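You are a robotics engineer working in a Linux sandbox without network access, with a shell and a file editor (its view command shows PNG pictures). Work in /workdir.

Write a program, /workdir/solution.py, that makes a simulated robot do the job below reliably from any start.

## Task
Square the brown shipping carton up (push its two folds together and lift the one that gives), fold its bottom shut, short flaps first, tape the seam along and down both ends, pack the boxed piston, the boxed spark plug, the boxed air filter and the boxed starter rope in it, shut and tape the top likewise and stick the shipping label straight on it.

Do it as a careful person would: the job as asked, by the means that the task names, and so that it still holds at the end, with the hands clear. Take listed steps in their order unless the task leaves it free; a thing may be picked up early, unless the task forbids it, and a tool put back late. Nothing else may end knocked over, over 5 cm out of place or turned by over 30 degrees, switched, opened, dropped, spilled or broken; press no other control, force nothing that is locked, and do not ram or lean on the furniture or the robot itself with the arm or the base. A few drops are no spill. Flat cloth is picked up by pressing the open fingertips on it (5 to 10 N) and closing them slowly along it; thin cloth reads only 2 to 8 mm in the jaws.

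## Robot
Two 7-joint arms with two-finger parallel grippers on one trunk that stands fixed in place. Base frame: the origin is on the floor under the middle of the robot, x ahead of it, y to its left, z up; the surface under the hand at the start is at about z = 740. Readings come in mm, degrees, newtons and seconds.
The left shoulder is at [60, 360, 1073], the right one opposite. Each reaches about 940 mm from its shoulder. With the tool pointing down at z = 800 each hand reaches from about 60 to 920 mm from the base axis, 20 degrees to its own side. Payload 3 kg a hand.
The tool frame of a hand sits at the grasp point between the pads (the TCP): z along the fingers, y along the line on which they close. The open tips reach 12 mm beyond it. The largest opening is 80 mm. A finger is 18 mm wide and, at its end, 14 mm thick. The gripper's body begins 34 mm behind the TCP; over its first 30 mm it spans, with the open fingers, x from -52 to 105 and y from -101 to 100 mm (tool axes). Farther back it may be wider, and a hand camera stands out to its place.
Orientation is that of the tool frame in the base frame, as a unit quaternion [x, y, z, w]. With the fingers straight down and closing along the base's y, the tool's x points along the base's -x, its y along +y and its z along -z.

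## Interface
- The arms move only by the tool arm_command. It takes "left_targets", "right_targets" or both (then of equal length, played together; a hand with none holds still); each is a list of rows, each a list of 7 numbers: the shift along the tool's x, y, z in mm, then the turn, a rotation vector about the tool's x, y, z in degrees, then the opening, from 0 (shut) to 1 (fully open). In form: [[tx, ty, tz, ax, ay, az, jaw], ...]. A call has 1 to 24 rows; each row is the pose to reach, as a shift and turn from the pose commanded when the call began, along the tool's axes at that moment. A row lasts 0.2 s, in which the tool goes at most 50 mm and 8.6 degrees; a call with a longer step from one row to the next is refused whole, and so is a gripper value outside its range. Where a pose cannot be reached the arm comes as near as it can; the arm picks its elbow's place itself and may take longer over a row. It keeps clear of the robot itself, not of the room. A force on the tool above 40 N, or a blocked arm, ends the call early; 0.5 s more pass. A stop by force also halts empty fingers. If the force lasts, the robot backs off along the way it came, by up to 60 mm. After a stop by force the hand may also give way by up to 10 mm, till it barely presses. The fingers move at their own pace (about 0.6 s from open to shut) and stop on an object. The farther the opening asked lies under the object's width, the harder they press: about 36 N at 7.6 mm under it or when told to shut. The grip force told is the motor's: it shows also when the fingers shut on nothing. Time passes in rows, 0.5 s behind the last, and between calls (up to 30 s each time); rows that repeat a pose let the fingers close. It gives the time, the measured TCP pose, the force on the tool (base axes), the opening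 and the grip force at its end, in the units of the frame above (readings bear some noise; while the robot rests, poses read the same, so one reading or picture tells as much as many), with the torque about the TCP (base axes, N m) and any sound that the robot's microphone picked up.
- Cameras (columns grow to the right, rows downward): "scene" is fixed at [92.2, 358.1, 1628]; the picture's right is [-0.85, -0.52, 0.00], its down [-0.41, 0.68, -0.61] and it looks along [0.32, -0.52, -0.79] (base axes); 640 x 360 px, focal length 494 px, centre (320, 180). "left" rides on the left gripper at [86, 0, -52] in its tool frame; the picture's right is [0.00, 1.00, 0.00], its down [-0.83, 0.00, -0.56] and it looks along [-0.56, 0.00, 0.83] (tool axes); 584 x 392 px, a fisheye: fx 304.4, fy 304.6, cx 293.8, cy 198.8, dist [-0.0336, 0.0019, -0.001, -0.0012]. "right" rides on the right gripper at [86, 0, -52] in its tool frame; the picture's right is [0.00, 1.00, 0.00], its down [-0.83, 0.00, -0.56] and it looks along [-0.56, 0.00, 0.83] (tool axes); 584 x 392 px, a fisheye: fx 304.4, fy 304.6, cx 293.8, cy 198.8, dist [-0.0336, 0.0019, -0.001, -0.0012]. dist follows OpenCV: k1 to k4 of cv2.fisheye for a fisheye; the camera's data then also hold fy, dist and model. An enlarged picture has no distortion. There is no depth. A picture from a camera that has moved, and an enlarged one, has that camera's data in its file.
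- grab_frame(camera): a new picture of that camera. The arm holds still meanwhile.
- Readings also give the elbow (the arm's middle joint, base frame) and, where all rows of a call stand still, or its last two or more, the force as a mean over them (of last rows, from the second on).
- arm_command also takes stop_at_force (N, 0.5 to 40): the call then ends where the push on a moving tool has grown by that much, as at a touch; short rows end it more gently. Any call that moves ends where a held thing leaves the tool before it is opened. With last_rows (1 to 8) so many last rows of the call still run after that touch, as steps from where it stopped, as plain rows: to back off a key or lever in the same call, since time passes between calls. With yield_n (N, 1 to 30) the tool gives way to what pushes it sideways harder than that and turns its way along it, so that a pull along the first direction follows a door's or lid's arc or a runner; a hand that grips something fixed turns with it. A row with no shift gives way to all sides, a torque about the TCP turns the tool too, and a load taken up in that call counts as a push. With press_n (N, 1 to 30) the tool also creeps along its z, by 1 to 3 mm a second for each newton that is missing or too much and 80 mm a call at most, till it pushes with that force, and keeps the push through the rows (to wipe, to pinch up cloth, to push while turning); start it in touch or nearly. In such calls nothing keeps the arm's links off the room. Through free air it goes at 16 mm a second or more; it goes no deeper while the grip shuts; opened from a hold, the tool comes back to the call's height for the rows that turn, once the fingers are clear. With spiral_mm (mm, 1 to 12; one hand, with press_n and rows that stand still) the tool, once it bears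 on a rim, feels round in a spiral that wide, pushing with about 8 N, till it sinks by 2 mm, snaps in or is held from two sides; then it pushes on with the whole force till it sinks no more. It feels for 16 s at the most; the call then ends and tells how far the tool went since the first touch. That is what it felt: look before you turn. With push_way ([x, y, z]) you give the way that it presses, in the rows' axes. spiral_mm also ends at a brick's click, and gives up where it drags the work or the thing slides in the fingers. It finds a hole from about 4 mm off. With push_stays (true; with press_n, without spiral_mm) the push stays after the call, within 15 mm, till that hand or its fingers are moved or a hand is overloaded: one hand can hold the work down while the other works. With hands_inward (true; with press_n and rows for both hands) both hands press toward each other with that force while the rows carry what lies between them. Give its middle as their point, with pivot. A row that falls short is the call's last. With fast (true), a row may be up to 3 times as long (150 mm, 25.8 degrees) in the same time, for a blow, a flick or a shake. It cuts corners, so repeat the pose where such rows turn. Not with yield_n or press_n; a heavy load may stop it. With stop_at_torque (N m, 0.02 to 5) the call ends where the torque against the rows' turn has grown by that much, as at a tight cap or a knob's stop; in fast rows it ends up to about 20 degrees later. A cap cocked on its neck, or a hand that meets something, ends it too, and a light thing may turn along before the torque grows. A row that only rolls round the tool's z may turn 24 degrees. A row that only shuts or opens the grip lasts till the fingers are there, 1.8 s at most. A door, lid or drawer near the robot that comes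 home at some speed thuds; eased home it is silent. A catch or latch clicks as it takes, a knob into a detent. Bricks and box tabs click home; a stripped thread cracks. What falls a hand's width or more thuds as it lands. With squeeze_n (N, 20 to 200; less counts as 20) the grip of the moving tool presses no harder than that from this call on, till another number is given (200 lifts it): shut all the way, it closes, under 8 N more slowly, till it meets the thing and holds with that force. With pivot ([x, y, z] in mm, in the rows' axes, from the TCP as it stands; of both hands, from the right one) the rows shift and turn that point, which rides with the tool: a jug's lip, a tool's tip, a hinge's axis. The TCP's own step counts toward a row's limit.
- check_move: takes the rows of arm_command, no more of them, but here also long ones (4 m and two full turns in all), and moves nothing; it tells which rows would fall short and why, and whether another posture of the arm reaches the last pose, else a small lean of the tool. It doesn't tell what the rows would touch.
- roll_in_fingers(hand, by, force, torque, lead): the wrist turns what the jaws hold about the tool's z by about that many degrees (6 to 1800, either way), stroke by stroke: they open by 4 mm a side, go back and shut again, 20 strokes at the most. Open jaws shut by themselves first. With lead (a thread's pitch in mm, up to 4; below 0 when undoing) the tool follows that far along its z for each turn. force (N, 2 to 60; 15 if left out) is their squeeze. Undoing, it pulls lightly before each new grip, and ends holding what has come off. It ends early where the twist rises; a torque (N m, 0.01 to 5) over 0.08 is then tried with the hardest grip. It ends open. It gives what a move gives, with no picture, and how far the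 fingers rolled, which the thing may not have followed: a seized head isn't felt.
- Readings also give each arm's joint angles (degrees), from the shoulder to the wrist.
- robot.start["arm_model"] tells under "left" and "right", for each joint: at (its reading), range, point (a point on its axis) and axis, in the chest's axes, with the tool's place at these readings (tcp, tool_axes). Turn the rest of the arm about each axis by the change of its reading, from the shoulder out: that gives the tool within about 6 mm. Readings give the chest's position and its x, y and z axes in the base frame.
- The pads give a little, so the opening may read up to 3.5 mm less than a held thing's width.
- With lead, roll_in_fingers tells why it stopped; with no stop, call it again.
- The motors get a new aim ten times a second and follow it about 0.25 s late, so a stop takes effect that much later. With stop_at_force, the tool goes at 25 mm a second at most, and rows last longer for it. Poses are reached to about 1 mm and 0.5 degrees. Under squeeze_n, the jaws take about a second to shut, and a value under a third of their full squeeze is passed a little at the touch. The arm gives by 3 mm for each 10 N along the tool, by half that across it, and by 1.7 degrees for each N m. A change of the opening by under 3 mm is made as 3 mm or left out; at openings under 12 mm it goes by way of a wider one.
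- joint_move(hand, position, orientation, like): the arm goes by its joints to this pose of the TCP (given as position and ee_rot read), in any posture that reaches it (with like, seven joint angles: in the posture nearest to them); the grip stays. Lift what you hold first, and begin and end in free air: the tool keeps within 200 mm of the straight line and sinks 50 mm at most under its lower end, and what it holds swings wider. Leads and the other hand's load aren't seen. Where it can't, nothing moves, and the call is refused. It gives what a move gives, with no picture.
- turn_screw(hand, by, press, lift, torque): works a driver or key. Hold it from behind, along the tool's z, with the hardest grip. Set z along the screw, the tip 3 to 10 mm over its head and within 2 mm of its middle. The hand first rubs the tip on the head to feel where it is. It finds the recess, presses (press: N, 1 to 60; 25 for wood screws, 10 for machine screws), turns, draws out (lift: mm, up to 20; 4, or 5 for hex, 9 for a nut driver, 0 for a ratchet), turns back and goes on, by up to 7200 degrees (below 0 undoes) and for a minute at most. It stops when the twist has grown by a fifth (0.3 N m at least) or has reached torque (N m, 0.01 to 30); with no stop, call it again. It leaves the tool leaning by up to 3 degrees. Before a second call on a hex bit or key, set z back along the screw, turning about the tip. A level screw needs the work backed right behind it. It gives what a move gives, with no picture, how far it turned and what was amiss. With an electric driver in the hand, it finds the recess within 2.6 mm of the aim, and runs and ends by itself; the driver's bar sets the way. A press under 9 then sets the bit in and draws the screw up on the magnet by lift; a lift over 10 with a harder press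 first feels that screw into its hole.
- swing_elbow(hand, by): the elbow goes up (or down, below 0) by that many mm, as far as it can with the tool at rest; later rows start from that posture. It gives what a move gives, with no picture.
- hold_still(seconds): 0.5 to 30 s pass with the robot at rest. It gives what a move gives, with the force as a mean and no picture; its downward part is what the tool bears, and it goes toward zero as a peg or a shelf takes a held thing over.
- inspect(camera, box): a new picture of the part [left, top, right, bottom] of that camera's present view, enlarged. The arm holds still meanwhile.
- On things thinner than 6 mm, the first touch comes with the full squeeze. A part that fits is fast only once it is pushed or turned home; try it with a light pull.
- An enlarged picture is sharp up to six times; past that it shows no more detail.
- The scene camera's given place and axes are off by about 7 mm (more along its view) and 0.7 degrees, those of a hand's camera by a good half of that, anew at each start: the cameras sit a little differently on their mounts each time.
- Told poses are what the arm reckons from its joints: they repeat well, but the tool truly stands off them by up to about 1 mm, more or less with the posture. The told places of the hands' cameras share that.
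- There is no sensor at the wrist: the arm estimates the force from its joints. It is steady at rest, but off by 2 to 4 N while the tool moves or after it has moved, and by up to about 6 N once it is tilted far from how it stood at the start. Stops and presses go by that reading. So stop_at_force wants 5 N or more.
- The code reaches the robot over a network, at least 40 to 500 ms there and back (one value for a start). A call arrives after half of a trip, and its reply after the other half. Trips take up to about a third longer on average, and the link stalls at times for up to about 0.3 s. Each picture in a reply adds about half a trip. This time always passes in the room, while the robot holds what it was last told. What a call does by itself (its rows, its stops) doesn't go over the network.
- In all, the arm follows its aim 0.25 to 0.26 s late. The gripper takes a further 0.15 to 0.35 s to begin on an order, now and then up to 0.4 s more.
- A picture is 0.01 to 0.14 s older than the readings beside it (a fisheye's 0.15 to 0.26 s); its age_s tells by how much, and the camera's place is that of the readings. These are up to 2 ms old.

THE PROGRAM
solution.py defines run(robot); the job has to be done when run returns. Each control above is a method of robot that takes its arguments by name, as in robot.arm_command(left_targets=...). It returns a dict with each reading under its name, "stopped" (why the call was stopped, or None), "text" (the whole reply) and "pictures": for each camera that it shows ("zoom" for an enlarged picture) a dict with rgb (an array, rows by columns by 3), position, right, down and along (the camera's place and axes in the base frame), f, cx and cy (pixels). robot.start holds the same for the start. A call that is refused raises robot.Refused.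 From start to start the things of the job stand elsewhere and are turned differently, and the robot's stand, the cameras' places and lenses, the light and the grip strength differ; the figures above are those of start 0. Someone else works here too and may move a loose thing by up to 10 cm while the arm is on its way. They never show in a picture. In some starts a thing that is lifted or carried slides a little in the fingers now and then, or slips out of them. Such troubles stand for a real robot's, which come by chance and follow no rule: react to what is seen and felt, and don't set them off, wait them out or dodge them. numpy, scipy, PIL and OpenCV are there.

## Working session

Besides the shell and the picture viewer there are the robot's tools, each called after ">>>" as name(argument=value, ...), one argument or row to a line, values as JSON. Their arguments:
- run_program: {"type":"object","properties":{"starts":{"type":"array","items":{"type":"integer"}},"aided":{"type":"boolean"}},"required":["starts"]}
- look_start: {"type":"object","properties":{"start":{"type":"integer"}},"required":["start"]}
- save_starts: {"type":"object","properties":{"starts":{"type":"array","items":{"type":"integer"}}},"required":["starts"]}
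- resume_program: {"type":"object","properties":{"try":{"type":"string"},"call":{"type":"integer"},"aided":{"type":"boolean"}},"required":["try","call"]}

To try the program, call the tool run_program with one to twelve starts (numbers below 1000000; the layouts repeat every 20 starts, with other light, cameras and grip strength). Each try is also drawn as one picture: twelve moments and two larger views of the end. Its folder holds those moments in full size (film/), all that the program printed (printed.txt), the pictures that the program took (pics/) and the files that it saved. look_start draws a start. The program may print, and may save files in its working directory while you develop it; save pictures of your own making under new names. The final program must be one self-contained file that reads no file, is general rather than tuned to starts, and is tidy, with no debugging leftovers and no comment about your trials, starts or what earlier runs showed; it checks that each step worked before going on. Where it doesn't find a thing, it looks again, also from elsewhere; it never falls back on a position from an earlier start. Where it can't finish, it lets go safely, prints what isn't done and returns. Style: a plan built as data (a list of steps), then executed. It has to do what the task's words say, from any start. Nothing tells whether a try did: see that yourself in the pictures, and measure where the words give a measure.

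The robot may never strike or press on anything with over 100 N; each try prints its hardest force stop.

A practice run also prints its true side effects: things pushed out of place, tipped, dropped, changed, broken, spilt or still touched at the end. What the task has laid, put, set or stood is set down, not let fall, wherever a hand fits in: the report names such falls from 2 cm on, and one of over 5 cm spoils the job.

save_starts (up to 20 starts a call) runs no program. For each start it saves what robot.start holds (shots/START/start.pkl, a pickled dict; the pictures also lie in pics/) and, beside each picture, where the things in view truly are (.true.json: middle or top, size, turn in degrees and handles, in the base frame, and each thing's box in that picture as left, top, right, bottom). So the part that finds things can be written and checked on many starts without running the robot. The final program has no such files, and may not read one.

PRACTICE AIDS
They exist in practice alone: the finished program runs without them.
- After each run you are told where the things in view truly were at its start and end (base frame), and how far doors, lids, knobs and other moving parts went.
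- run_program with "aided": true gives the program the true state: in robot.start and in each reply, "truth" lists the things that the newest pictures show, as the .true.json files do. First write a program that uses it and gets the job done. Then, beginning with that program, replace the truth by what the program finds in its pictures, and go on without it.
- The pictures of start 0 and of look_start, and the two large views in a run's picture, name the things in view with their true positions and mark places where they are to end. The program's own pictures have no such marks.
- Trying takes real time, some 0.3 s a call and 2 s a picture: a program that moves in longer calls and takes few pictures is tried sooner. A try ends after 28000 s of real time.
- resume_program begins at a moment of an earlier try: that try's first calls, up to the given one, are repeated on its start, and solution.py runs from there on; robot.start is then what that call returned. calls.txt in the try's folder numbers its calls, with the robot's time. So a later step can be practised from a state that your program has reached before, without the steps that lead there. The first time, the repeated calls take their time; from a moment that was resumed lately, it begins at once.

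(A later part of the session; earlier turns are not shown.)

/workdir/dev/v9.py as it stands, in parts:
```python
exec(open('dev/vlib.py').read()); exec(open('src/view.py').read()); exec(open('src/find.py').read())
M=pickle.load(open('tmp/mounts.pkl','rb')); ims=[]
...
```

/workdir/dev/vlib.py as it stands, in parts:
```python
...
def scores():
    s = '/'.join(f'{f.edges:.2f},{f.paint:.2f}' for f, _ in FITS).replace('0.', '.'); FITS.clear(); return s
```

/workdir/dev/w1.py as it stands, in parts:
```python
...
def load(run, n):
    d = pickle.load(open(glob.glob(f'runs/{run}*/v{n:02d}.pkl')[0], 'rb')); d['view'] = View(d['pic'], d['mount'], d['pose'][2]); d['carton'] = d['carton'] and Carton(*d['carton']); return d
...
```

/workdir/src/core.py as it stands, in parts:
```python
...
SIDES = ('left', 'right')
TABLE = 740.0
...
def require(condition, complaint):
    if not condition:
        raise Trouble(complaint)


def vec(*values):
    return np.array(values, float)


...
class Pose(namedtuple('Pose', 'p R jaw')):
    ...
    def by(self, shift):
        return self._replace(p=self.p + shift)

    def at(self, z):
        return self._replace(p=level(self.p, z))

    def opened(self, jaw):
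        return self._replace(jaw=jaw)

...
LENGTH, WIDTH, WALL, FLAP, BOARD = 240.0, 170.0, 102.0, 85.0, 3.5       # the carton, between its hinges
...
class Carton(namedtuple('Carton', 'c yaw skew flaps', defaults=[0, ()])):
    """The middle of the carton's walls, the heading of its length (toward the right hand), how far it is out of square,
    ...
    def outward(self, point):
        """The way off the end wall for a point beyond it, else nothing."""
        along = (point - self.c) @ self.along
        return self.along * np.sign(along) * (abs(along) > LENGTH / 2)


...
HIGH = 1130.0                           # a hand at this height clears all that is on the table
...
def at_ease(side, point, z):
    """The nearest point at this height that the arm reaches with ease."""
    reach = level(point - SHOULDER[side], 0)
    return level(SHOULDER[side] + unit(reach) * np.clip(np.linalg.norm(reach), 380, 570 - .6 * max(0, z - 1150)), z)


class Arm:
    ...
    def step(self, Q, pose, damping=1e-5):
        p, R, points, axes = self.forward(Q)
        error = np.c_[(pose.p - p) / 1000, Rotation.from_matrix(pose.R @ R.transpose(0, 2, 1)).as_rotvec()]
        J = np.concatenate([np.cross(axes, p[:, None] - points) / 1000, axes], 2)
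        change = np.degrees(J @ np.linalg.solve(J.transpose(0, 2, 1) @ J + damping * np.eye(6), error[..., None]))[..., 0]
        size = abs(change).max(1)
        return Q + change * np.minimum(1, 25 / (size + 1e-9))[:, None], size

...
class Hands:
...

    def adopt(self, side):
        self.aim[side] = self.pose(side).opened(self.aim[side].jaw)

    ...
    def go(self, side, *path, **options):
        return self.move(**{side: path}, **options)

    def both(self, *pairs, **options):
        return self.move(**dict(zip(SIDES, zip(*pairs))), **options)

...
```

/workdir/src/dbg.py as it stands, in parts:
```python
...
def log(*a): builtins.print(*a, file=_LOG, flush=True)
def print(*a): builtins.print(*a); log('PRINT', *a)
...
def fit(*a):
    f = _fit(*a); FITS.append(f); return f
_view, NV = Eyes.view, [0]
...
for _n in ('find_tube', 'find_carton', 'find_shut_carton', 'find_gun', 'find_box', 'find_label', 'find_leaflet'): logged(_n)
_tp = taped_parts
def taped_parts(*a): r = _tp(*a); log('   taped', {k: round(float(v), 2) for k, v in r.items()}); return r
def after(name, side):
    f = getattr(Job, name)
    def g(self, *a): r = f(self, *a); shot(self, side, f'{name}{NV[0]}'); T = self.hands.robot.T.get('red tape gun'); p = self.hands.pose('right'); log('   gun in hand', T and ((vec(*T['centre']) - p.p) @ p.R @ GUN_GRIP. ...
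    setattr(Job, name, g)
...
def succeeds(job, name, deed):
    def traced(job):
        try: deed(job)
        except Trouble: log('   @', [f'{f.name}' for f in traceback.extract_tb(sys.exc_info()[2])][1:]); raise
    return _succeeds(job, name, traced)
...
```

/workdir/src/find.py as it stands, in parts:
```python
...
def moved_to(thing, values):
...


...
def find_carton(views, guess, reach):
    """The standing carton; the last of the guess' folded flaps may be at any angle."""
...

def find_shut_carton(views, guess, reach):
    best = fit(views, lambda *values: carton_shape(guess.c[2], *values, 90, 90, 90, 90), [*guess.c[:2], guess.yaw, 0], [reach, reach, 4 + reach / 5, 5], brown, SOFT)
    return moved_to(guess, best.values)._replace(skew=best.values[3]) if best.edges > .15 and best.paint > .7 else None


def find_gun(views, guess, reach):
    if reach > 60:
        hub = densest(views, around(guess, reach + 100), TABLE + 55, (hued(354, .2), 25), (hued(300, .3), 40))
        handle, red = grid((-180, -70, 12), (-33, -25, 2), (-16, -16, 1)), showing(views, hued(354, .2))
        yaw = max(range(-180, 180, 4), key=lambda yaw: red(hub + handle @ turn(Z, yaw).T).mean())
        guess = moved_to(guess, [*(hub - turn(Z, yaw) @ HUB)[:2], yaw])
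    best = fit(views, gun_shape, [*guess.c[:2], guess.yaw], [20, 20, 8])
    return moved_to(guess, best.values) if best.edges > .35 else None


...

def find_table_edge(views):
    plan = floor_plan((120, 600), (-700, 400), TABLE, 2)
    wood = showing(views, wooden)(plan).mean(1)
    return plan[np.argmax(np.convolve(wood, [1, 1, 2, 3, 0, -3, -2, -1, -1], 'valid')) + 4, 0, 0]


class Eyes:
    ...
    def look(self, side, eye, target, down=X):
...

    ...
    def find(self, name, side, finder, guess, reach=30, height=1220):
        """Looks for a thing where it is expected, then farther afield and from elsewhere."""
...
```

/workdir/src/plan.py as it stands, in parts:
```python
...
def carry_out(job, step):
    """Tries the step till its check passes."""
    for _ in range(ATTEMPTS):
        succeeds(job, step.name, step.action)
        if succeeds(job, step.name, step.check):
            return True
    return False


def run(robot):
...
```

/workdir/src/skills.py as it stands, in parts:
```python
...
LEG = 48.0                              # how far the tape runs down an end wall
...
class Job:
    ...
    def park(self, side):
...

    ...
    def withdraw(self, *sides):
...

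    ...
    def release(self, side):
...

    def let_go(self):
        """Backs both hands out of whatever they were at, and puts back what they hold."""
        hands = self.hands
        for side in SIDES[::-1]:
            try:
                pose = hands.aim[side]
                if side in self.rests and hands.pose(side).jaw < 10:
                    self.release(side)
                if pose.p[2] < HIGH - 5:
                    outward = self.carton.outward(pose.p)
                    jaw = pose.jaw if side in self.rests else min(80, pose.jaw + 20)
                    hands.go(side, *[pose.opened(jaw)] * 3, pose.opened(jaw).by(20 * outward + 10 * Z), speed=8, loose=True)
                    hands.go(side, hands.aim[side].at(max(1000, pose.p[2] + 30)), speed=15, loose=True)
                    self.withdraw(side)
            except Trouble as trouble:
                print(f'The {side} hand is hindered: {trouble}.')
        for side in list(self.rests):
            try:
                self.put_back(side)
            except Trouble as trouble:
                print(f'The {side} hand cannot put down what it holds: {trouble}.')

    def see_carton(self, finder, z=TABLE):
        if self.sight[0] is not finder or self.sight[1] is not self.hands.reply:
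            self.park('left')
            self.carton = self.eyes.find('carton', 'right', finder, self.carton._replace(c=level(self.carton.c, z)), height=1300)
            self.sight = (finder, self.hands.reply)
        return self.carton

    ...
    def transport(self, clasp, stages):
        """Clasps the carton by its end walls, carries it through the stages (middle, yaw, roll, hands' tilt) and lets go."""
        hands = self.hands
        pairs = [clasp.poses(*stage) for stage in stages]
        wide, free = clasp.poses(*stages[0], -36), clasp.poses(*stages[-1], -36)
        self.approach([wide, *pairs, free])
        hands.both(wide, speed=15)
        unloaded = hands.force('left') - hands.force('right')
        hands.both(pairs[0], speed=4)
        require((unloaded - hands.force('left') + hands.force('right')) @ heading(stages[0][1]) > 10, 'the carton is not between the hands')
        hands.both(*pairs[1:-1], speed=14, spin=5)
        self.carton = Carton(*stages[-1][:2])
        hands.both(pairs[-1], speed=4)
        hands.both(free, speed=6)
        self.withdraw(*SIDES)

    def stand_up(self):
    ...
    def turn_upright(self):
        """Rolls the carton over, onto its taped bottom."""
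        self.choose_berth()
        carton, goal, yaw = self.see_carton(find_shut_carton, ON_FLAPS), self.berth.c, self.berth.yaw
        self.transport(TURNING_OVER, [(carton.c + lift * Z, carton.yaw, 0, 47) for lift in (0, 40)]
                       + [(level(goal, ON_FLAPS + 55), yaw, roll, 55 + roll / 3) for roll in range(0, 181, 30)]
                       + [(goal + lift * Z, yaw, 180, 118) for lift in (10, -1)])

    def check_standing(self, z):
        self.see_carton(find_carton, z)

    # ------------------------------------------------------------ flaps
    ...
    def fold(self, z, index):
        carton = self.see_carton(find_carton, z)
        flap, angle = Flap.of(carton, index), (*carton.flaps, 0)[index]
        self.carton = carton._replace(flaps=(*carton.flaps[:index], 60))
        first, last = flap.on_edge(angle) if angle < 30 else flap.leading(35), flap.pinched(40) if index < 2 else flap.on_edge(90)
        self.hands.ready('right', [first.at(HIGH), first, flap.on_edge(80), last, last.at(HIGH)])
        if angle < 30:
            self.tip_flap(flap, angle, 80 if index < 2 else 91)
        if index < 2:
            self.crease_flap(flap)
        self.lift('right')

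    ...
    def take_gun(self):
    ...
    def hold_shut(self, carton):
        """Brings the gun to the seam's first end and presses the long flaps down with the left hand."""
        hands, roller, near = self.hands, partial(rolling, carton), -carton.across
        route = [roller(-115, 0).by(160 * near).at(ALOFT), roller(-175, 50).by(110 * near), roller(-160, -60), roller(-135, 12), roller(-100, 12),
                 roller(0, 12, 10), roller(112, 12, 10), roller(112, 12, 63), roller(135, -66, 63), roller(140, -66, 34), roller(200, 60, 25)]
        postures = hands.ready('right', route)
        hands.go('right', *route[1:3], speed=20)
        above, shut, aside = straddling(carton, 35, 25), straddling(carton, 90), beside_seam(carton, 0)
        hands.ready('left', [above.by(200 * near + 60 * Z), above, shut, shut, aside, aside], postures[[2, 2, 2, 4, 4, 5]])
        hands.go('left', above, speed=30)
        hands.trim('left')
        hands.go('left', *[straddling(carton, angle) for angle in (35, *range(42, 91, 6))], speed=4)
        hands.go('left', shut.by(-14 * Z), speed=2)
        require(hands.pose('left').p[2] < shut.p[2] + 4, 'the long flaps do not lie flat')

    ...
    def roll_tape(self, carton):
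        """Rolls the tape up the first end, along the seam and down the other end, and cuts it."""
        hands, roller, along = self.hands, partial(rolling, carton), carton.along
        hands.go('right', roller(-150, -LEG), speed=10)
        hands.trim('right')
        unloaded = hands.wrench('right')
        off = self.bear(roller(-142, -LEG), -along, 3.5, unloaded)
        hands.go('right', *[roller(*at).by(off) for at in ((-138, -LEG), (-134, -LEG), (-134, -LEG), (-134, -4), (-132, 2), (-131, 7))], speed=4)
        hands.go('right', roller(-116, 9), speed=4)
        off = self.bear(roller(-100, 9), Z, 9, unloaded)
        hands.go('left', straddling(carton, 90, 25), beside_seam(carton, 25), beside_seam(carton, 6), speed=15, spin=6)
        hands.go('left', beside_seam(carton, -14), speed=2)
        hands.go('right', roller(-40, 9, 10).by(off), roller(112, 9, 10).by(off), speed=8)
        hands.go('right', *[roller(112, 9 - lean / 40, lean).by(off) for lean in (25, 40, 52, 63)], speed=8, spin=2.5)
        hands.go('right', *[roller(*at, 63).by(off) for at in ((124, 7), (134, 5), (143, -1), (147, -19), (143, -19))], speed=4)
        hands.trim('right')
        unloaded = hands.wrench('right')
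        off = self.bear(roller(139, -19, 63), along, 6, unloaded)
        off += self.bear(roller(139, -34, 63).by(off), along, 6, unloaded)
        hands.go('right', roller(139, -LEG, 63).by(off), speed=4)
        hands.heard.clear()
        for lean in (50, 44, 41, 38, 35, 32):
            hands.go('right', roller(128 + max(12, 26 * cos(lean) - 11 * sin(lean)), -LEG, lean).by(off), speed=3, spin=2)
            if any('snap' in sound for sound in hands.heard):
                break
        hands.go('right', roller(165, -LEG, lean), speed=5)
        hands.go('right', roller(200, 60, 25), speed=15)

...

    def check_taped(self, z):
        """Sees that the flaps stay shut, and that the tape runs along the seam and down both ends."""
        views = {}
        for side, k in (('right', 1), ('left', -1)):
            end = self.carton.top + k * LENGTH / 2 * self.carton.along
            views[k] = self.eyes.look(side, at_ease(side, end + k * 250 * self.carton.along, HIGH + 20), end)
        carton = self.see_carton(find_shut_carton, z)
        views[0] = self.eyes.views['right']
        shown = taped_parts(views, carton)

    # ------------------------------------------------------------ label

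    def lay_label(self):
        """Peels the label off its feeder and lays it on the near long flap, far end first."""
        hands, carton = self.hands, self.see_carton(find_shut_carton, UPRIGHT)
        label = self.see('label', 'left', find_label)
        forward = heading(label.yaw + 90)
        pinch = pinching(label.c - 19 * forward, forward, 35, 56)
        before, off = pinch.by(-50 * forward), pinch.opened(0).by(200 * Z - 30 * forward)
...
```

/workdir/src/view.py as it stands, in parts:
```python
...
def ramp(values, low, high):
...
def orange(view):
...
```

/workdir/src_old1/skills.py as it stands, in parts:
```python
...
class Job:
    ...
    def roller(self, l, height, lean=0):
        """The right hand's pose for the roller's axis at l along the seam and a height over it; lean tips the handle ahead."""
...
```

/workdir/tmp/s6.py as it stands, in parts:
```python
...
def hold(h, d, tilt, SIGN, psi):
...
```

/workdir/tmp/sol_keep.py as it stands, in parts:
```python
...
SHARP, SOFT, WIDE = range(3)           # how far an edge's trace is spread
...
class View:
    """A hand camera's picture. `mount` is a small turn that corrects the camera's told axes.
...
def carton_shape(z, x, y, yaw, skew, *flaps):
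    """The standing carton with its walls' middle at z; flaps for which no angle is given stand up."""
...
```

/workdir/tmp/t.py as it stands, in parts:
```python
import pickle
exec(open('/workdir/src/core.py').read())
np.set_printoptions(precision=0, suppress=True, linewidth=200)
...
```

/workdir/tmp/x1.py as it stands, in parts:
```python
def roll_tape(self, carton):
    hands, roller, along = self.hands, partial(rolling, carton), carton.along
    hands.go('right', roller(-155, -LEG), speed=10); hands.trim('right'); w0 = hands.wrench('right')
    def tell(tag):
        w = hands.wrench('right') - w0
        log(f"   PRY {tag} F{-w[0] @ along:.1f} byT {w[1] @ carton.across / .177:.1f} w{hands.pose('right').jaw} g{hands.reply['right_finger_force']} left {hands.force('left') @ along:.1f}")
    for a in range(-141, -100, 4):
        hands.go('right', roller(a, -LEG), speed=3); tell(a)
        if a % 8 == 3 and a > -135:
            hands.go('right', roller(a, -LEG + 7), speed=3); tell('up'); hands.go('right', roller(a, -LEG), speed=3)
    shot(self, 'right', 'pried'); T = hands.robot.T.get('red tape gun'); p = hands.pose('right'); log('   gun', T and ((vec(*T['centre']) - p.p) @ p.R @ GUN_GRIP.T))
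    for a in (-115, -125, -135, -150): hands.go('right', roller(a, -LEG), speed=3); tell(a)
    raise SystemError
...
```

View /workdir/tmp/a.png

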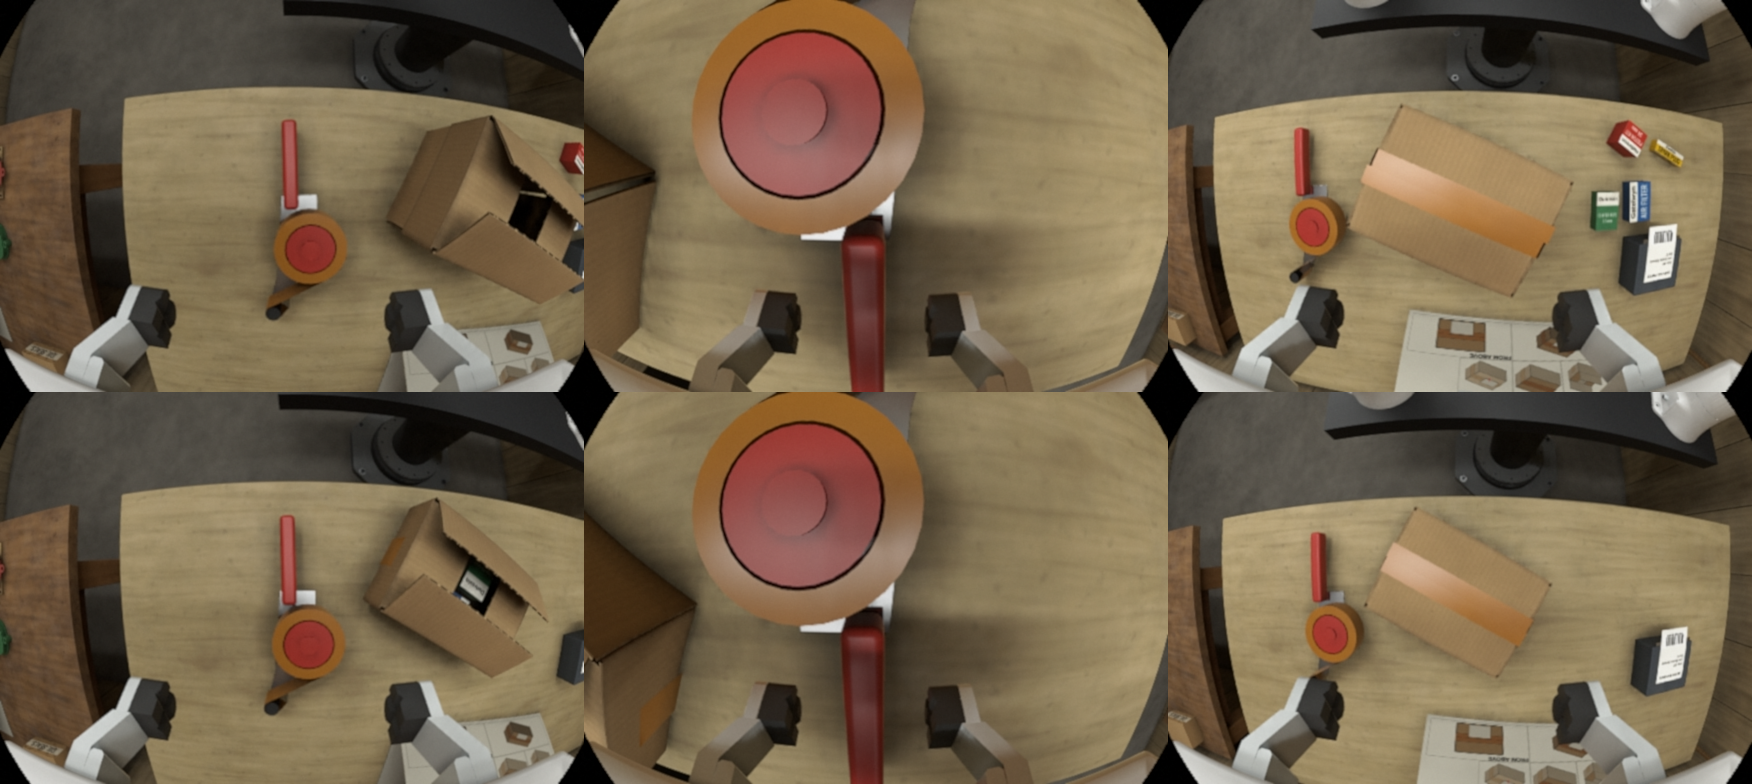

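```bash
cd /workdir && cp -r src tmp/src_060 && python3 - <<'EOF'
import re
p='src/skills.py'; s=open(p).read()
def rep(a,b,cnt=1):
    global s
    assert s.count(a)>=1, a
    s=s.replace(a,b,cnt)
# --- let_go
i=s.index("    def let_go(self):"); j=s.index("    def see_carton(")
s=s[:i]+'''    def back_off(self, side):
        hands, pose = self.hands, self.hands.aim[side]
        if pose.p[2] < HIGH - 5:
            loose = pose if side in self.rests else pose.opened(min(80, pose.jaw + 20))
            hands.go(side, *[loose] * 3, loose.by(20 * self.carton.outward(pose.p) + 10 * Z), speed=8, loose=True)
            hands.go(side, hands.aim[side].at(max(1000, pose.p[2] + 30)), speed=15, loose=True)
            if side not in self.rests:
                self.withdraw(side)

    def retire(self, side):
        (self.put_back if side in self.rests else self.park)(side)

    def let_go(self):
        """Backs both hands out of whatever they were at, the empty one first, and puts back what they hold."""
        for side in SIDES:
            if self.hands.pose(side).jaw < 10:
                self.release(side)
        for move, side in product((self.back_off, self.retire), sorted(SIDES, key=self.rests.__contains__)):
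            try:
                move(side)
            except (Trouble, self.hands.robot.Refused) as trouble:
                print(f'The {side} hand is hindered: {trouble}.')

'''+s[j:]
# --- transport
rep('''        hands.both(*pairs[1:-1], speed=14, spin=5)
        self.carton''','''        try:
            hands.both(*pairs[1:-1], speed=14, spin=5)
        except Trouble:
            hands.both([hands.aim[side].at(TABLE + 35) for side in SIDES], touch=8)
            raise
        self.carton''')
rep('''    def check_standing(self, z):
''','''    def check_standing(self, z):
        require(abs(self.carton.c[2] - z) < 5, 'the carton has not been turned')
''')
# --- taping
rep('''        require(hands.pose('left').p[2] < shut.p[2] + 4, 'the long flaps do not lie flat')''',
    '''        require(-11 < hands.pose('left').p[2] - shut.p[2] < 4, 'the long flaps are not held flat')''')
rep('''        hands.go('right', roller(-150, -LEG), speed=10)''','''        hands.go('right', roller(-155, -LEG), speed=10)''')
rep('''        hands.go('right', *[roller(*at).by(off) for at in ((-138, -LEG), (-134, -LEG), (-134, -LEG), (-134, -4), (-132, 2), (-131, 7))], speed=4)
''','''        hands.heard.clear()
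        hands.go('right', *[roller(*at).by(off) for at in ((-137, -LEG), (-132, -LEG), (-132, -LEG), (-132, -4), (-131, 2), (-130, 7))], speed=4)
        require(hands.hears('rip'), 'the tape does not take on the carton')
''')
rep('''        hands.heard.clear()
        for lean''','''        for lean''')
rep('''            if any('snap' in sound for sound in hands.heard):''','''            if hands.hears('snap'):''')
rep('''        hands.go('right', roller(139, -LEG, 63).by(off), speed=4)
''','''        hands.go('right', roller(139, -LEG, 63).by(off), speed=4)
        hands.heard.clear()
''')
rep('''        carton = self.see_carton(find_carton, z)
        self.take_gun()''','''        carton = self.see_carton(find_folded_carton, z)
        self.take_gun()''')
i=s.index("    def check_taped(self, z):"); j=s.index("    # ------------------------------------------------------------ label")
s=s[:i]+'''    def check_taped(self, z):
        """Sees that the flaps stay shut, and that the tape runs along the seam and down both ends."""
        carton = self.see_carton(find_folded_carton, z)
        require(min(carton.flaps[2:]) > 80, 'the long flaps stand open')
        seam = taped_share(self.eyes.views['right'], carton.top - 110 * carton.along, 220 * carton.along, carton.across)
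        for side, k in (('right', 1), ('left', -1)):
            end = carton.top + k * (LENGTH / 2 + BOARD) * carton.along
            self.park(SIDES[side == 'left'])
            view = self.eyes.look(side, at_ease(side, end + k * 250 * carton.along, HIGH + 20), end)
            leg = taped_share(view, end - 10 * Z, -28 * Z, carton.across)

'''+s[j:]
s=s.replace('find_shut_carton','find_folded_carton')
open(p,'w').write(s)

p='src/find.py'; s=open(p).read()
i=s.index("def find_shut_carton("); j=s.index("def find_gun(")
s=s[:i]+'''def find_folded_carton(views, guess, reach):
    """The standing carton with all upper flaps folded: shut, or with the long ones sprung back."""
    def attempt(flaps, span):
        return fit(views, partial(carton_shape, guess.c[2]), [*guess.c[:2], guess.yaw, 0, *flaps], [reach, reach, 4 + reach / 5, 6, *[span] * 4], brown, SOFT)

    best = max(attempt([90] * 4, .1), attempt([97, 97, 48, 48], 16))
    return moved_to(guess, best.values)._replace(skew=best.values[3], flaps=tuple(best.values[4:])) if best.edges > .18 and best.paint > .7 else None


'''+s[j:]
i=s.index("def taped_parts("); j=s.index("def find_table_edge(")
s=s[:i]+'''def taped_share(view, start, run, across):
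    """Along how much of a run a strip stands out from the card on both its sides."""
    stations = start + np.linspace(0, 1, 12)[:, None, None] * run
    strip, *beside = (view.at(view.tone, stations + np.linspace(a, b, 5)[:, None] * across).mean(1) for a, b in ((-12, 12), (-56, -40), (40, 56)))
    contrast = np.min([np.linalg.norm((strip - card) * [1, 3, 1.5], axis=1) for card in beside], 0)
    return (contrast > .2).mean(), contrast


'''+s[j:]
open(p,'w').write(s)

p='src/core.py'; s=open(p).read()
rep('''    def adopt(self, side):''','''    def hears(self, sound):
        return any(sound in line for line in self.heard)

    def adopt(self, side):''')
open(p,'w').write(s)

p='src/plan.py'; s=open(p).read()
rep('''        succeeds(job, step.name, step.action)
        if succeeds(job, step.name, step.check):
            return True
''','''        succeeds(job, step.name, step.action)
        if job.rests:
            break
        if succeeds(job, step.name, step.check):
            return True
''')
open(p,'w').write(s)

p='src/dbg.py'; s=open(p).read()
s=s.replace('find_shut_carton','find_folded_carton')
i=s.index("_tp = taped_parts"); j=s.index("def after(")
s=s[:i]+'''_tp = taped_share
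def taped_share(*a): r = _tp(*a); log(f'   v{NV[0]:02d} taped', round(float(r[0]), 2), (r[1] * 100).round()); return r
'''+s[j:]
open(p,'w').write(s)
EOF
grep -n 'orange' src/*.py; grep -n 'shut_carton\|taped_parts' -r dev tmp/*.py | head
cat > tmp/fc.py <<'EOF'
exec(open('/workdir/dev/vlib.py').read())
for run, names in (('057_start3', ['v17','v20','v37','v40','v42','v43']), ('058_start218',['v16','v21']), ('058_start207',['v16','v21']),('058_start202',['v16']),('058_start219',['v16'])):
    for n in names:
        d = pickle.load(open(f'runs/{run}/{n}.pkl','rb')); v = View(d['pic'], d['mount']); g = Carton(*d['carton'])
        t0=time.time(); c = find_folded_carton([v], g, 30)
        print(run, n, d['step'], scores(), c and (c.c, round(c.yaw,1), vec(*c.flaps)), f'{time.time()-t0:.1f}s')
        if c: print('    ', taped_share(v, c.top - 110*c.along, 220*c.along, c.across)[1]*100)
EOF
python3 tmp/fc.py
```

```text
src/view.py:151:def orange(view):
dev/mock.py:99:find_shut_carton = lambda views, guess, reach: guess
dev/mock.py:102:taped_parts = lambda views, carton: {k: 1 for k in views}
dev/w2.py:8:        c = (find_shut_carton if shut else find_carton)([v], d['carton']._replace(c=level(d['carton'].c, z)), 30); f = max(FITS, key=lambda x: x[0].score)[0]; FITS.clear()
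tmp/sk_try.py:356:        carton, goal, yaw = self.see_carton(find_shut_carton, ON_FLAPS), self.berth.c, self.berth.yaw
tmp/sk_try.py:516:        self.see_carton(find_shut_carton, z)
tmp/sk_try.py:522:        hands, carton = self.hands, self.see_carton(find_shut_carton, UPRIGHT)
tmp/sk_try.py:549:        carton = self.see_carton(find_shut_carton, UPRIGHT)
tmp/sol_keep.py:710:def find_shut_carton(views, guess, reach):
tmp/sol_keep.py:757:def taped_parts(views, carton):
tmp/sol_keep.py:1187:        carton, goal, yaw = self.see_carton(find_shut_carton, ON_FLAPS), self.berth.c, self.berth.yaw
057_start3 v17 fold the second long bottom flap .17,.97/.30,1.00 (array([ 518.5, -171.5,  876. ]), np.float64(246.1), array([81.5, 82. , 45. , 42.2])) 1.8s
     [12.1 10.6 20.9 18.5 64.9 56.  43.2 50.7  8.6  2.   4.2 10.4]
057_start3 v20 tape the bottom .23,.96/.24,.97 (array([ 519.2, -167.3,  876. ]), np.float64(246.3), array([80.2, 80.3, 46.7, 57. ])) 2.0s
     [71.2 61.1 53.4 49.6 45.8 42.4 33.9 23.8 22.6 28.3 32.4 30.2]
057_start3 v37 fold the second long top flap .18,.97/.28,1.00 (array([ 502.9, -205.2,  792. ]), np.float64(240.9), array([81.1, 82.7, 45. , 39.2])) 2.2s
     [ 10.    7.4  11.   13.9 101.7  71.5  94.8 111.4   3.4   5.2   7.3   8.6]
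057_start3 v40 tape the top .22,.93/.25,.95 (array([ 504.2, -205. ,  792. ]), np.float64(240.9), array([80.2, 79.9, 47. , 55.8])) 2.1s
     [64.8 56.7 51.4 47.9 41.8 34.5 24.7 25.8 31.5 37.1 37.4 33.8]
057_start3 v42 lay the label on .27,.84/.27,.85 (array([ 504.8, -205.2,  792. ]), np.float64(241.0), array([89.9, 90. , 89.9, 90. ])) 2.0s
     [63.1 55.2 48.1 25.2 27.7 34.4 40.  48.3 39.2 36.6 37.  33.4]
057_start3 v43 press the label down .27,.84/.26,.85 (array([ 504.8, -205.7,  792. ]), np.float64(241.0), array([89.9, 90. , 90. , 90. ])) 1.9s
     [62.8 54.9 47.7 26.1 27.4 34.1 40.5 48.  39.5 37.4 37.7 33.3]
058_start218 v16 fold the second long bottom flap .17,1.00/.31,1.00 (array([ 509.3, -178.5,  876. ]), np.float64(245.0), array([79.9, 92.9, 45.2, 42.7])) 1.8s
     [  4.4   3.9   7.5   9.6 138.4 125.7  81.   78.4   7.9   3.5   9.   14.3]
058_start218 v21 tape the bottom .18,1.00/.30,1.00 (array([ 514. , -174.3,  876. ]), np.float64(245.3), array([ 80.3, 112.8,  54. ,  51. ])) 1.9s
     [ 17.2  18.3  19.1  18.2 176.9 150.5 121.  107.6  12.3   8.4   1.9   4.1]
058_start207 v16 fold the second long bottom flap .18,1.00/.32,1.00 (array([ 523.6, -176.9,  876. ]), np.float64(239.3), array([79.9, 92.9, 45.4, 43.6])) 2.0s
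     [  6.7   7.1   8.9  10.4 167.3 158.3 101.4  76.5   5.5   3.7   9.9  14.5]
058_start207 v21 tape the bottom .18,1.00/.32,1.00 (array([ 523.2, -176.5,  876. ]), np.float64(239.8), array([79.7, 97.9, 45.6, 42.8])) 1.9s
     [  5.7   5.9   9.9   9.7 148.3 152.2 103.8  78.7   4.8   3.6  10.6  15.4]
058_start202 v16 fold the second long bottom flap .14,.97/.27,1.00 (array([ 436.8, -199.4,  876. ]), np.float64(254.1), array([81.4, 79.9, 45.8, 42.4])) 1.9s
     [ 8.2 12.2  8.1  5.8 45.2 50.7 47.4 63.8  2.8  2.5  8.2 12.7]
058_start219 v16 fold the second long bottom flap .17,.99/.32,1.00 (array([ 500. , -188.5,  876. ]), np.float64(241.8), array([80. , 93.7, 45.4, 43.7])) 1.9s
     [  4.9   5.5   5.8   8.2 151.2 137.4  88.2  85.1   4.9   2.8  11.1  14.6]
```

```bash
cd /workdir && python3 - <<'EOF'
p='src/find.py'; s=open(p).read()
i=s.index("def find_folded_carton("); j=s.index("def find_gun(")
s=s[:i]+'''def find_shut_carton(views, guess, reach):
    best = fit(views, lambda *values: carton_shape(guess.c[2], *values, 90, 90, 90, 90), [*guess.c[:2], guess.yaw, 0], [reach, reach, 4 + reach / 5, 5], brown, SOFT)
    return moved_to(guess, best.values)._replace(skew=best.values[3]) if best.edges > .13 and best.paint > .7 else None


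def find_folded_carton(views, guess, reach):
    """The carton with all upper flaps folded, whether the long ones have sprung back or not."""
    return find_carton(views, guess, reach) or find_shut_carton(views, guess, reach)


'''+s[j:]
open(p,'w').write(s)
p='src/skills.py'; s=open(p).read()
s=s.replace('find_folded_carton','find_shut_carton').replace('''        carton = self.see_carton(find_shut_carton, z)
        self.take_gun()''','''        carton = self.see_carton(find_folded_carton, z)
        self.take_gun()''').replace('''        require(min(carton.flaps[2:]) > 80, 'the long flaps stand open')
''','')
open(p,'w').write(s)
p='src/dbg.py'; s=open(p).read()
s=s.replace('find_folded_carton','find_shut_carton')
open(p,'w').write(s)
EOF
cat > tmp/fc.py <<'EOF'
exec(open('/workdir/dev/vlib.py').read())
np.set_printoptions(precision=0)
for run, names in (('057_start3', ['v17','v20','v37','v40','v42']), ('058_start218',['v21']), ('058_start207',['v21']),('058_start202',['v16'])):
    for n in names:
        d = pickle.load(open(f'runs/{run}/{n}.pkl','rb')); v = View(d['pic'], d['mount']); g = Carton(*d['carton'])
        c = find_shut_carton([v], g, 30)
        print(run, n, d['step'], scores())
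        stations = c.top - 110*c.along + np.linspace(0, 1, 12)[:, None, None] * 220*c.along
        strip, *beside = (v.at(v.tone, stations + np.linspace(a, b, 5)[:, None] * c.across).mean(1) for a, b in ((-12, 12), (-56, -40), (40, 56)))
        for k in range(3): print('   ', (100*(strip - beside[1]))[:, k].round())
EOF
python3 tmp/fc.py
```

```text
057_start3 v17 fold the second long bottom flap .17,.97
    [ 12.  11.  20.  25. -60. -44. -21. -38.  18.  22.  27.  25.]
    [ -2.  -2.  -2.  -3.  -9. -11. -12. -10.  -3.  -3.  -3.  -3.]
    [3. 2. 2. 2. 5. 5. 9. 7. 1. 1. 1. 2.]
057_start3 v20 tape the bottom .23,.96
    [-11.  -7.  -1.   3.   8.   9.  14.  23.  26.  29.  32.  28.]
    [17. 16. 14. 13. 12. 12.  9.  6.  4.  2.  0.  1.]
    [-31. -26. -23. -21. -19. -16.  -9.   2.   8.  12.  14.  12.]
057_start3 v37 fold the second long top flap .18,.97
    [   9.    7.   10.   12. -102.   41.   23. -108.   15.   18.   22.   23.]
    [ -2.  -2.  -2.  -3.  -6. -20. -26. -10.  -3.  -3.  -3.  -4.]
    [ 1.  1.  2.  3. 11. 26. 36. 17.  2.  1.  0.  1.]
057_start3 v40 tape the top .22,.93
    [-15. -11.  -8.  -7.  -1.   3.  11.  19.  26.  31.  31.  27.]
    [17. 16. 15. 14. 12. 11.  7.  5.  2. -0. -1.  0.]
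    [-25. -20. -17. -16. -14.  -9.   0.   7.  13.  16.  16.  14.]
057_start3 v42 lay the label on .27,.84
    [-13. -10.  -7.  24.  26.  30.  31.  37.  40.  31.  31.  26.]
    [17. 15. 14. -0. -1. -2. -4. -5. -7. -1. -1.  0.]
    [-24. -19. -16.   6.   7.  11.  15.  18.  21.  16.  16.  14.]
058_start218 v21 tape the bottom .18,1.00
    [ -15.  -16.  -16.  -13. -170. -144. -112.  -99.   -8.    2.    9.   10.]
    [ -3.  -2.  -3.  -4.  -3.  -3.  -8. -10.  -3.  -3.  -4.  -4.]
    [ 2.  3.  3.  3. 11.  2.  4.  7.  3.  3.  1.  1.]
058_start207 v21 tape the bottom .18,1.00
    [   5.    7.    9.    9. -150. -149.  -99.  -74.   21.   24.   28.   25.]
    [-2. -1. -2. -2. -5. -5. -5. -9. -2. -1. -2. -3.]
    [ 1.  1.  1.  3. 16. 15.  1.  4.  1.  1.  0.  1.]
058_start202 v16 fold the second long bottom flap .14,.97
    [ 18.  23.  24.  18. -32. -40. -37. -57.  12.  16.  20.  23.]
    [ -2.  -3.  -3.  -3. -11. -10.  -8. -10.  -2.  -3.  -3.  -3.]
    [1. 3. 2. 2. 8. 7. 9. 8. 0. 1. 2. 3.]
```

```bash
cd /workdir && python3 - <<'EOF'
p='src/find.py'; s=open(p).read()
s=s.replace('''    contrast = np.min([np.linalg.norm((strip - card) * [1, 3, 1.5], axis=1) for card in beside], 0)
    return (contrast > .2).mean(), contrast''','''    contrast = np.min([(strip - card) @ [1, 2.5, 0] for card in beside], 0)
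    return (contrast > .12).mean(), contrast''')
s=s.replace('"""Along how much of a run a strip stands out from the card on both its sides."""','"""Along how much of a run there is a strip that is redder or glossier than the card on both its sides."""')
open(p,'w').write(s)
p='src/view.py'; s=open(p).read()
s=s.replace('''def orange(view):
    return ramp(view.tone[..., 1], .11, .15)


''','')
open(p,'w').write(s)
p='src/skills.py'; s=open(p).read()
s=s.replace('''        seam = taped_share(self.eyes.views['right'], carton.top - 110 * carton.along, 220 * carton.along, carton.across)
''','''        seam = taped_share(self.eyes.views['right'], carton.top - 110 * carton.along, 220 * carton.along, carton.across)
        require(seam[0] > .8, 'the seam is not taped')
''')
open(p,'w').write(s)
EOF
sed -n 85,125p dev/mock.py; cat dev/mall
```

```text
    t = ROBOT[0].T[name]
    if name == 'red tape gun': return Thing(vec(*t['centre']) + turn(Z, t['yaw']) @ vec(-37.1, -16.9, 0), t['yaw'], vec(0, 0, 0))
    return Thing(vec(*t['centre']), t['yaw'], vec(*t['size']))
class View:
    picture = None
    def __init__(s, *a): pass
def view(self, side): self.views[side] = View(); return self.views[side]
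Eyes.view = view
calibrate = lambda views: np.zeros(3)
find_table_edge = lambda views: ROBOT[0].edge
def find_tube(views, guess, reach):
    if reach > 200: c = ROBOT[0].T['brown shipping carton']; return Carton(level(vec(*c['centre']) + 85 * heading(c['yaw']), TABLE + 5), c['yaw'] % 360, -88)
    return guess._replace(c=level(guess.c, TABLE + BOARD + 85 * cos(guess.skew)))
def find_carton(views, guess, reach): return guess._replace(flaps=(90, 90, 44, 44)[:len(guess.flaps)])
find_shut_carton = lambda views, guess, reach: guess
find_gun = lambda views, guess, reach: thing('red tape gun')
find_box = lambda name, views, guess, reach: thing('boxed ' + name) if reach > 60 else guess
taped_parts = lambda views, carton: {k: 1 for k in views}
find_label = lambda views, guess, reach: guess if guess.c[2] > 830 else thing('shipping label')._replace(size=LABEL)
find_leaflet = lambda views, guess, reach: ROBOT[0].leaf
def require(c, m):
    if not c and 'room' in m: raise Trouble(m)
def check_square(self): self.carton = self.carton._replace(skew=0); self.see_carton(find_tube)
def bear(self, pose, normal, force, unloaded):
    off = -normal * (3 if abs(normal[2]) < .5 else 0)
    self.hands.go('right', pose.by(off)); return off
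Job.bear = bear
DRAGS, _dc = [], Job.draw_clear
def draw_clear(self, *a): DRAGS.append(1); _dc(self, *a)
Job.draw_clear = draw_clear
if os.path.exists('/workdir/tmp/plan.py'): exec(open('/workdir/tmp/plan.py').read())
def dry(n):
    robot = ROBOT[0] = Robot(n); robot.edge = robot.T['red tape gun']['centre'][0] - 214; lf = json.load(open(f'/workdir/tmp/leaf{n}.json')); robot.leaf = Thing(vec(*lf[:3]), lf[3], LEAFLET, -27)
    job = Job(robot); robot.hands = job.hands; out = []; t0 = time.process_time()
    g, lab = thing('red tape gun'), thing('shipping label')
    robot.boxes = B = {k: thing('boxed ' + k) for k in BOXES}; B['label'] = lab.part(*PARTS['label'][0]); B['feeder'] = lab.part(*PARTS['label'][1])
    B['gunA'] = g.part(vec(-52, 0, 0), vec(130, 22, 28)); B.update({f'gunB{k}': g.part(HUB, vec(106, 28, 52))._replace(yaw=30 * k) for k in range(6)}); B['gunC'] = g.part(vec(177, -32, 0), vec(24, 24, 52))
    for step in PLAN[int(os.environ.get('A', 0)):int(os.environ.get('B', 99))]:
        robot.reset(); bad = ''; name = robot.step = step.name; c0 = job.carton
        try: step.action(job); (check_square if 'square' in name else step.check)(job)
        except Trouble as e: bad = ' !!' + str(e) + ' @' + ','.join(f.name for f in traceback.extract_tb(e.__traceback__)[2:]) + ('\n      ' + job.hands.arms[str(e).split()[1]].why if 'posture' in str(e) else '')
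#!/bin/bash
cd /workdir; export OMP_NUM_THREADS=1 OPENBLAS_NUM_THREADS=1
(python3 dev/mock.py 0 1 2 3 4 5 6 7 8 9 > tmp/m1 2>&1 &  python3 dev/mock.py 10 11 12 13 14 15 16 17 18 19 > tmp/m2 2>&1; wait); cat tmp/m1 tmp/m2 | cut -c1-${1:-260}
```

```bash
cd /workdir && python3 - <<'EOF'
p='dev/mock.py'; s=open(p).read()
s=s.replace("taped_parts = lambda views, carton: {k: 1 for k in views}","taped_share = lambda *a: (1, 1)")
open(p,'w').write(s)
EOF
cat tmp/plan.py 2>/dev/null | head -20; time dev/mall 200; src/mk
```

```text
0 e280 t948 c392 cpu39 [ 421. -218.]271>[30. 30.]271 berth[ 473. -200.]
1 e280 t955 c394 cpu41 [ 385. -178.]280>[60.  0.]272 berth[ 473. -200.]
2 e230 t954 c394 cpu40 [ 413. -197.]279>[60.  0.]272 berth[ 448. -200.]
3 e330 t972 c403 cpu42 [ 517. -138.]278>[-75. -15.]260 berth[ 498. -200.] DRAG air filter
4 e380 t945 c390 cpu38 [ 579. -206.]263>[-45.  15.]254 berth[ 515. -190.]
5 e280 t951 c394 cpu42 [ 390. -152.]270>[60.  0.]272 squup[l15 r14 a46 f136 l:piston4 j3] berth[ 473. -200.]
6 e330 t958 c394 cpu45 [ 561. -156.]350>[0. 0.]266 squup[l19 r9 a26 f2 l:feeder14 j1] berth[ 498. -200.]
7 e430 t937 c386 cpu42 [ 630. -130.]270>[-15.   0.]270 berth[ 532. -180.]
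8 e280 t946 c392 cpu43 [ 471. -199.]262>[-15.   0.]272 berth[ 473. -200.]
9 e380 t949 c393 cpu45 [ 561. -173.]241>[0. 0.]254 berth[ 515. -190.]
10 e330 t925 c383 cpu40 [ 476. -167.]258>[0. 0.]258 berth[ 498. -200.]
11 e330 t941 c389 cpu40 [568. -65.]287>[-15. -15.]272 berth[ 483. -185.] taptop[l2 r20 a3 f124 l:feeder208 j4]
12 e380 t968 c400 cpu40 [ 565. -184.]297>[0. 0.]278 berth[ 515. -190.] DRAG spark plug pacspaplu[l17 r36 a127 f244 l:starter rope1 j3]
13 e380 t936 c388 cpu42 [ 580. -180.]270>[0. 0.]270 berth[ 515. -190.] DRAG spark plug pacspaplu[l24 r36 a127 f207 l:label1 j1]
14 e380 t945 c390 cpu34 [ 663. -184.]266>[-45.   0.]266 berth[ 515. -190.]
15 e380 t948 c392 cpu43 [ 539. -165.]257>[45. 45.]257 berth[ 515. -190.]
16 e280 t951 c394 cpu44 [ 422. -222.]265>[75. 30.]272 berth[ 473. -200.]
17 e380 t947 c393 cpu43 [ 494. -177.]276>[0. 0.]260 berth[ 515. -190.]
18 e380 t954 c393 cpu44 [ 565. -215.]282>[-45. -45.]254 berth[ 515. -190.]
19 e380 t965 c399 cpu47 [ 600. -174.]253>[-15. -15.]272 berth[ 515. -190.] DRAG starter rope pacstarop[l10 r36 a145 f203 l:label5 j3]
ok 1645 lines
real	7m3.698s
user	13m53.603s
sys	0m1.975s
```

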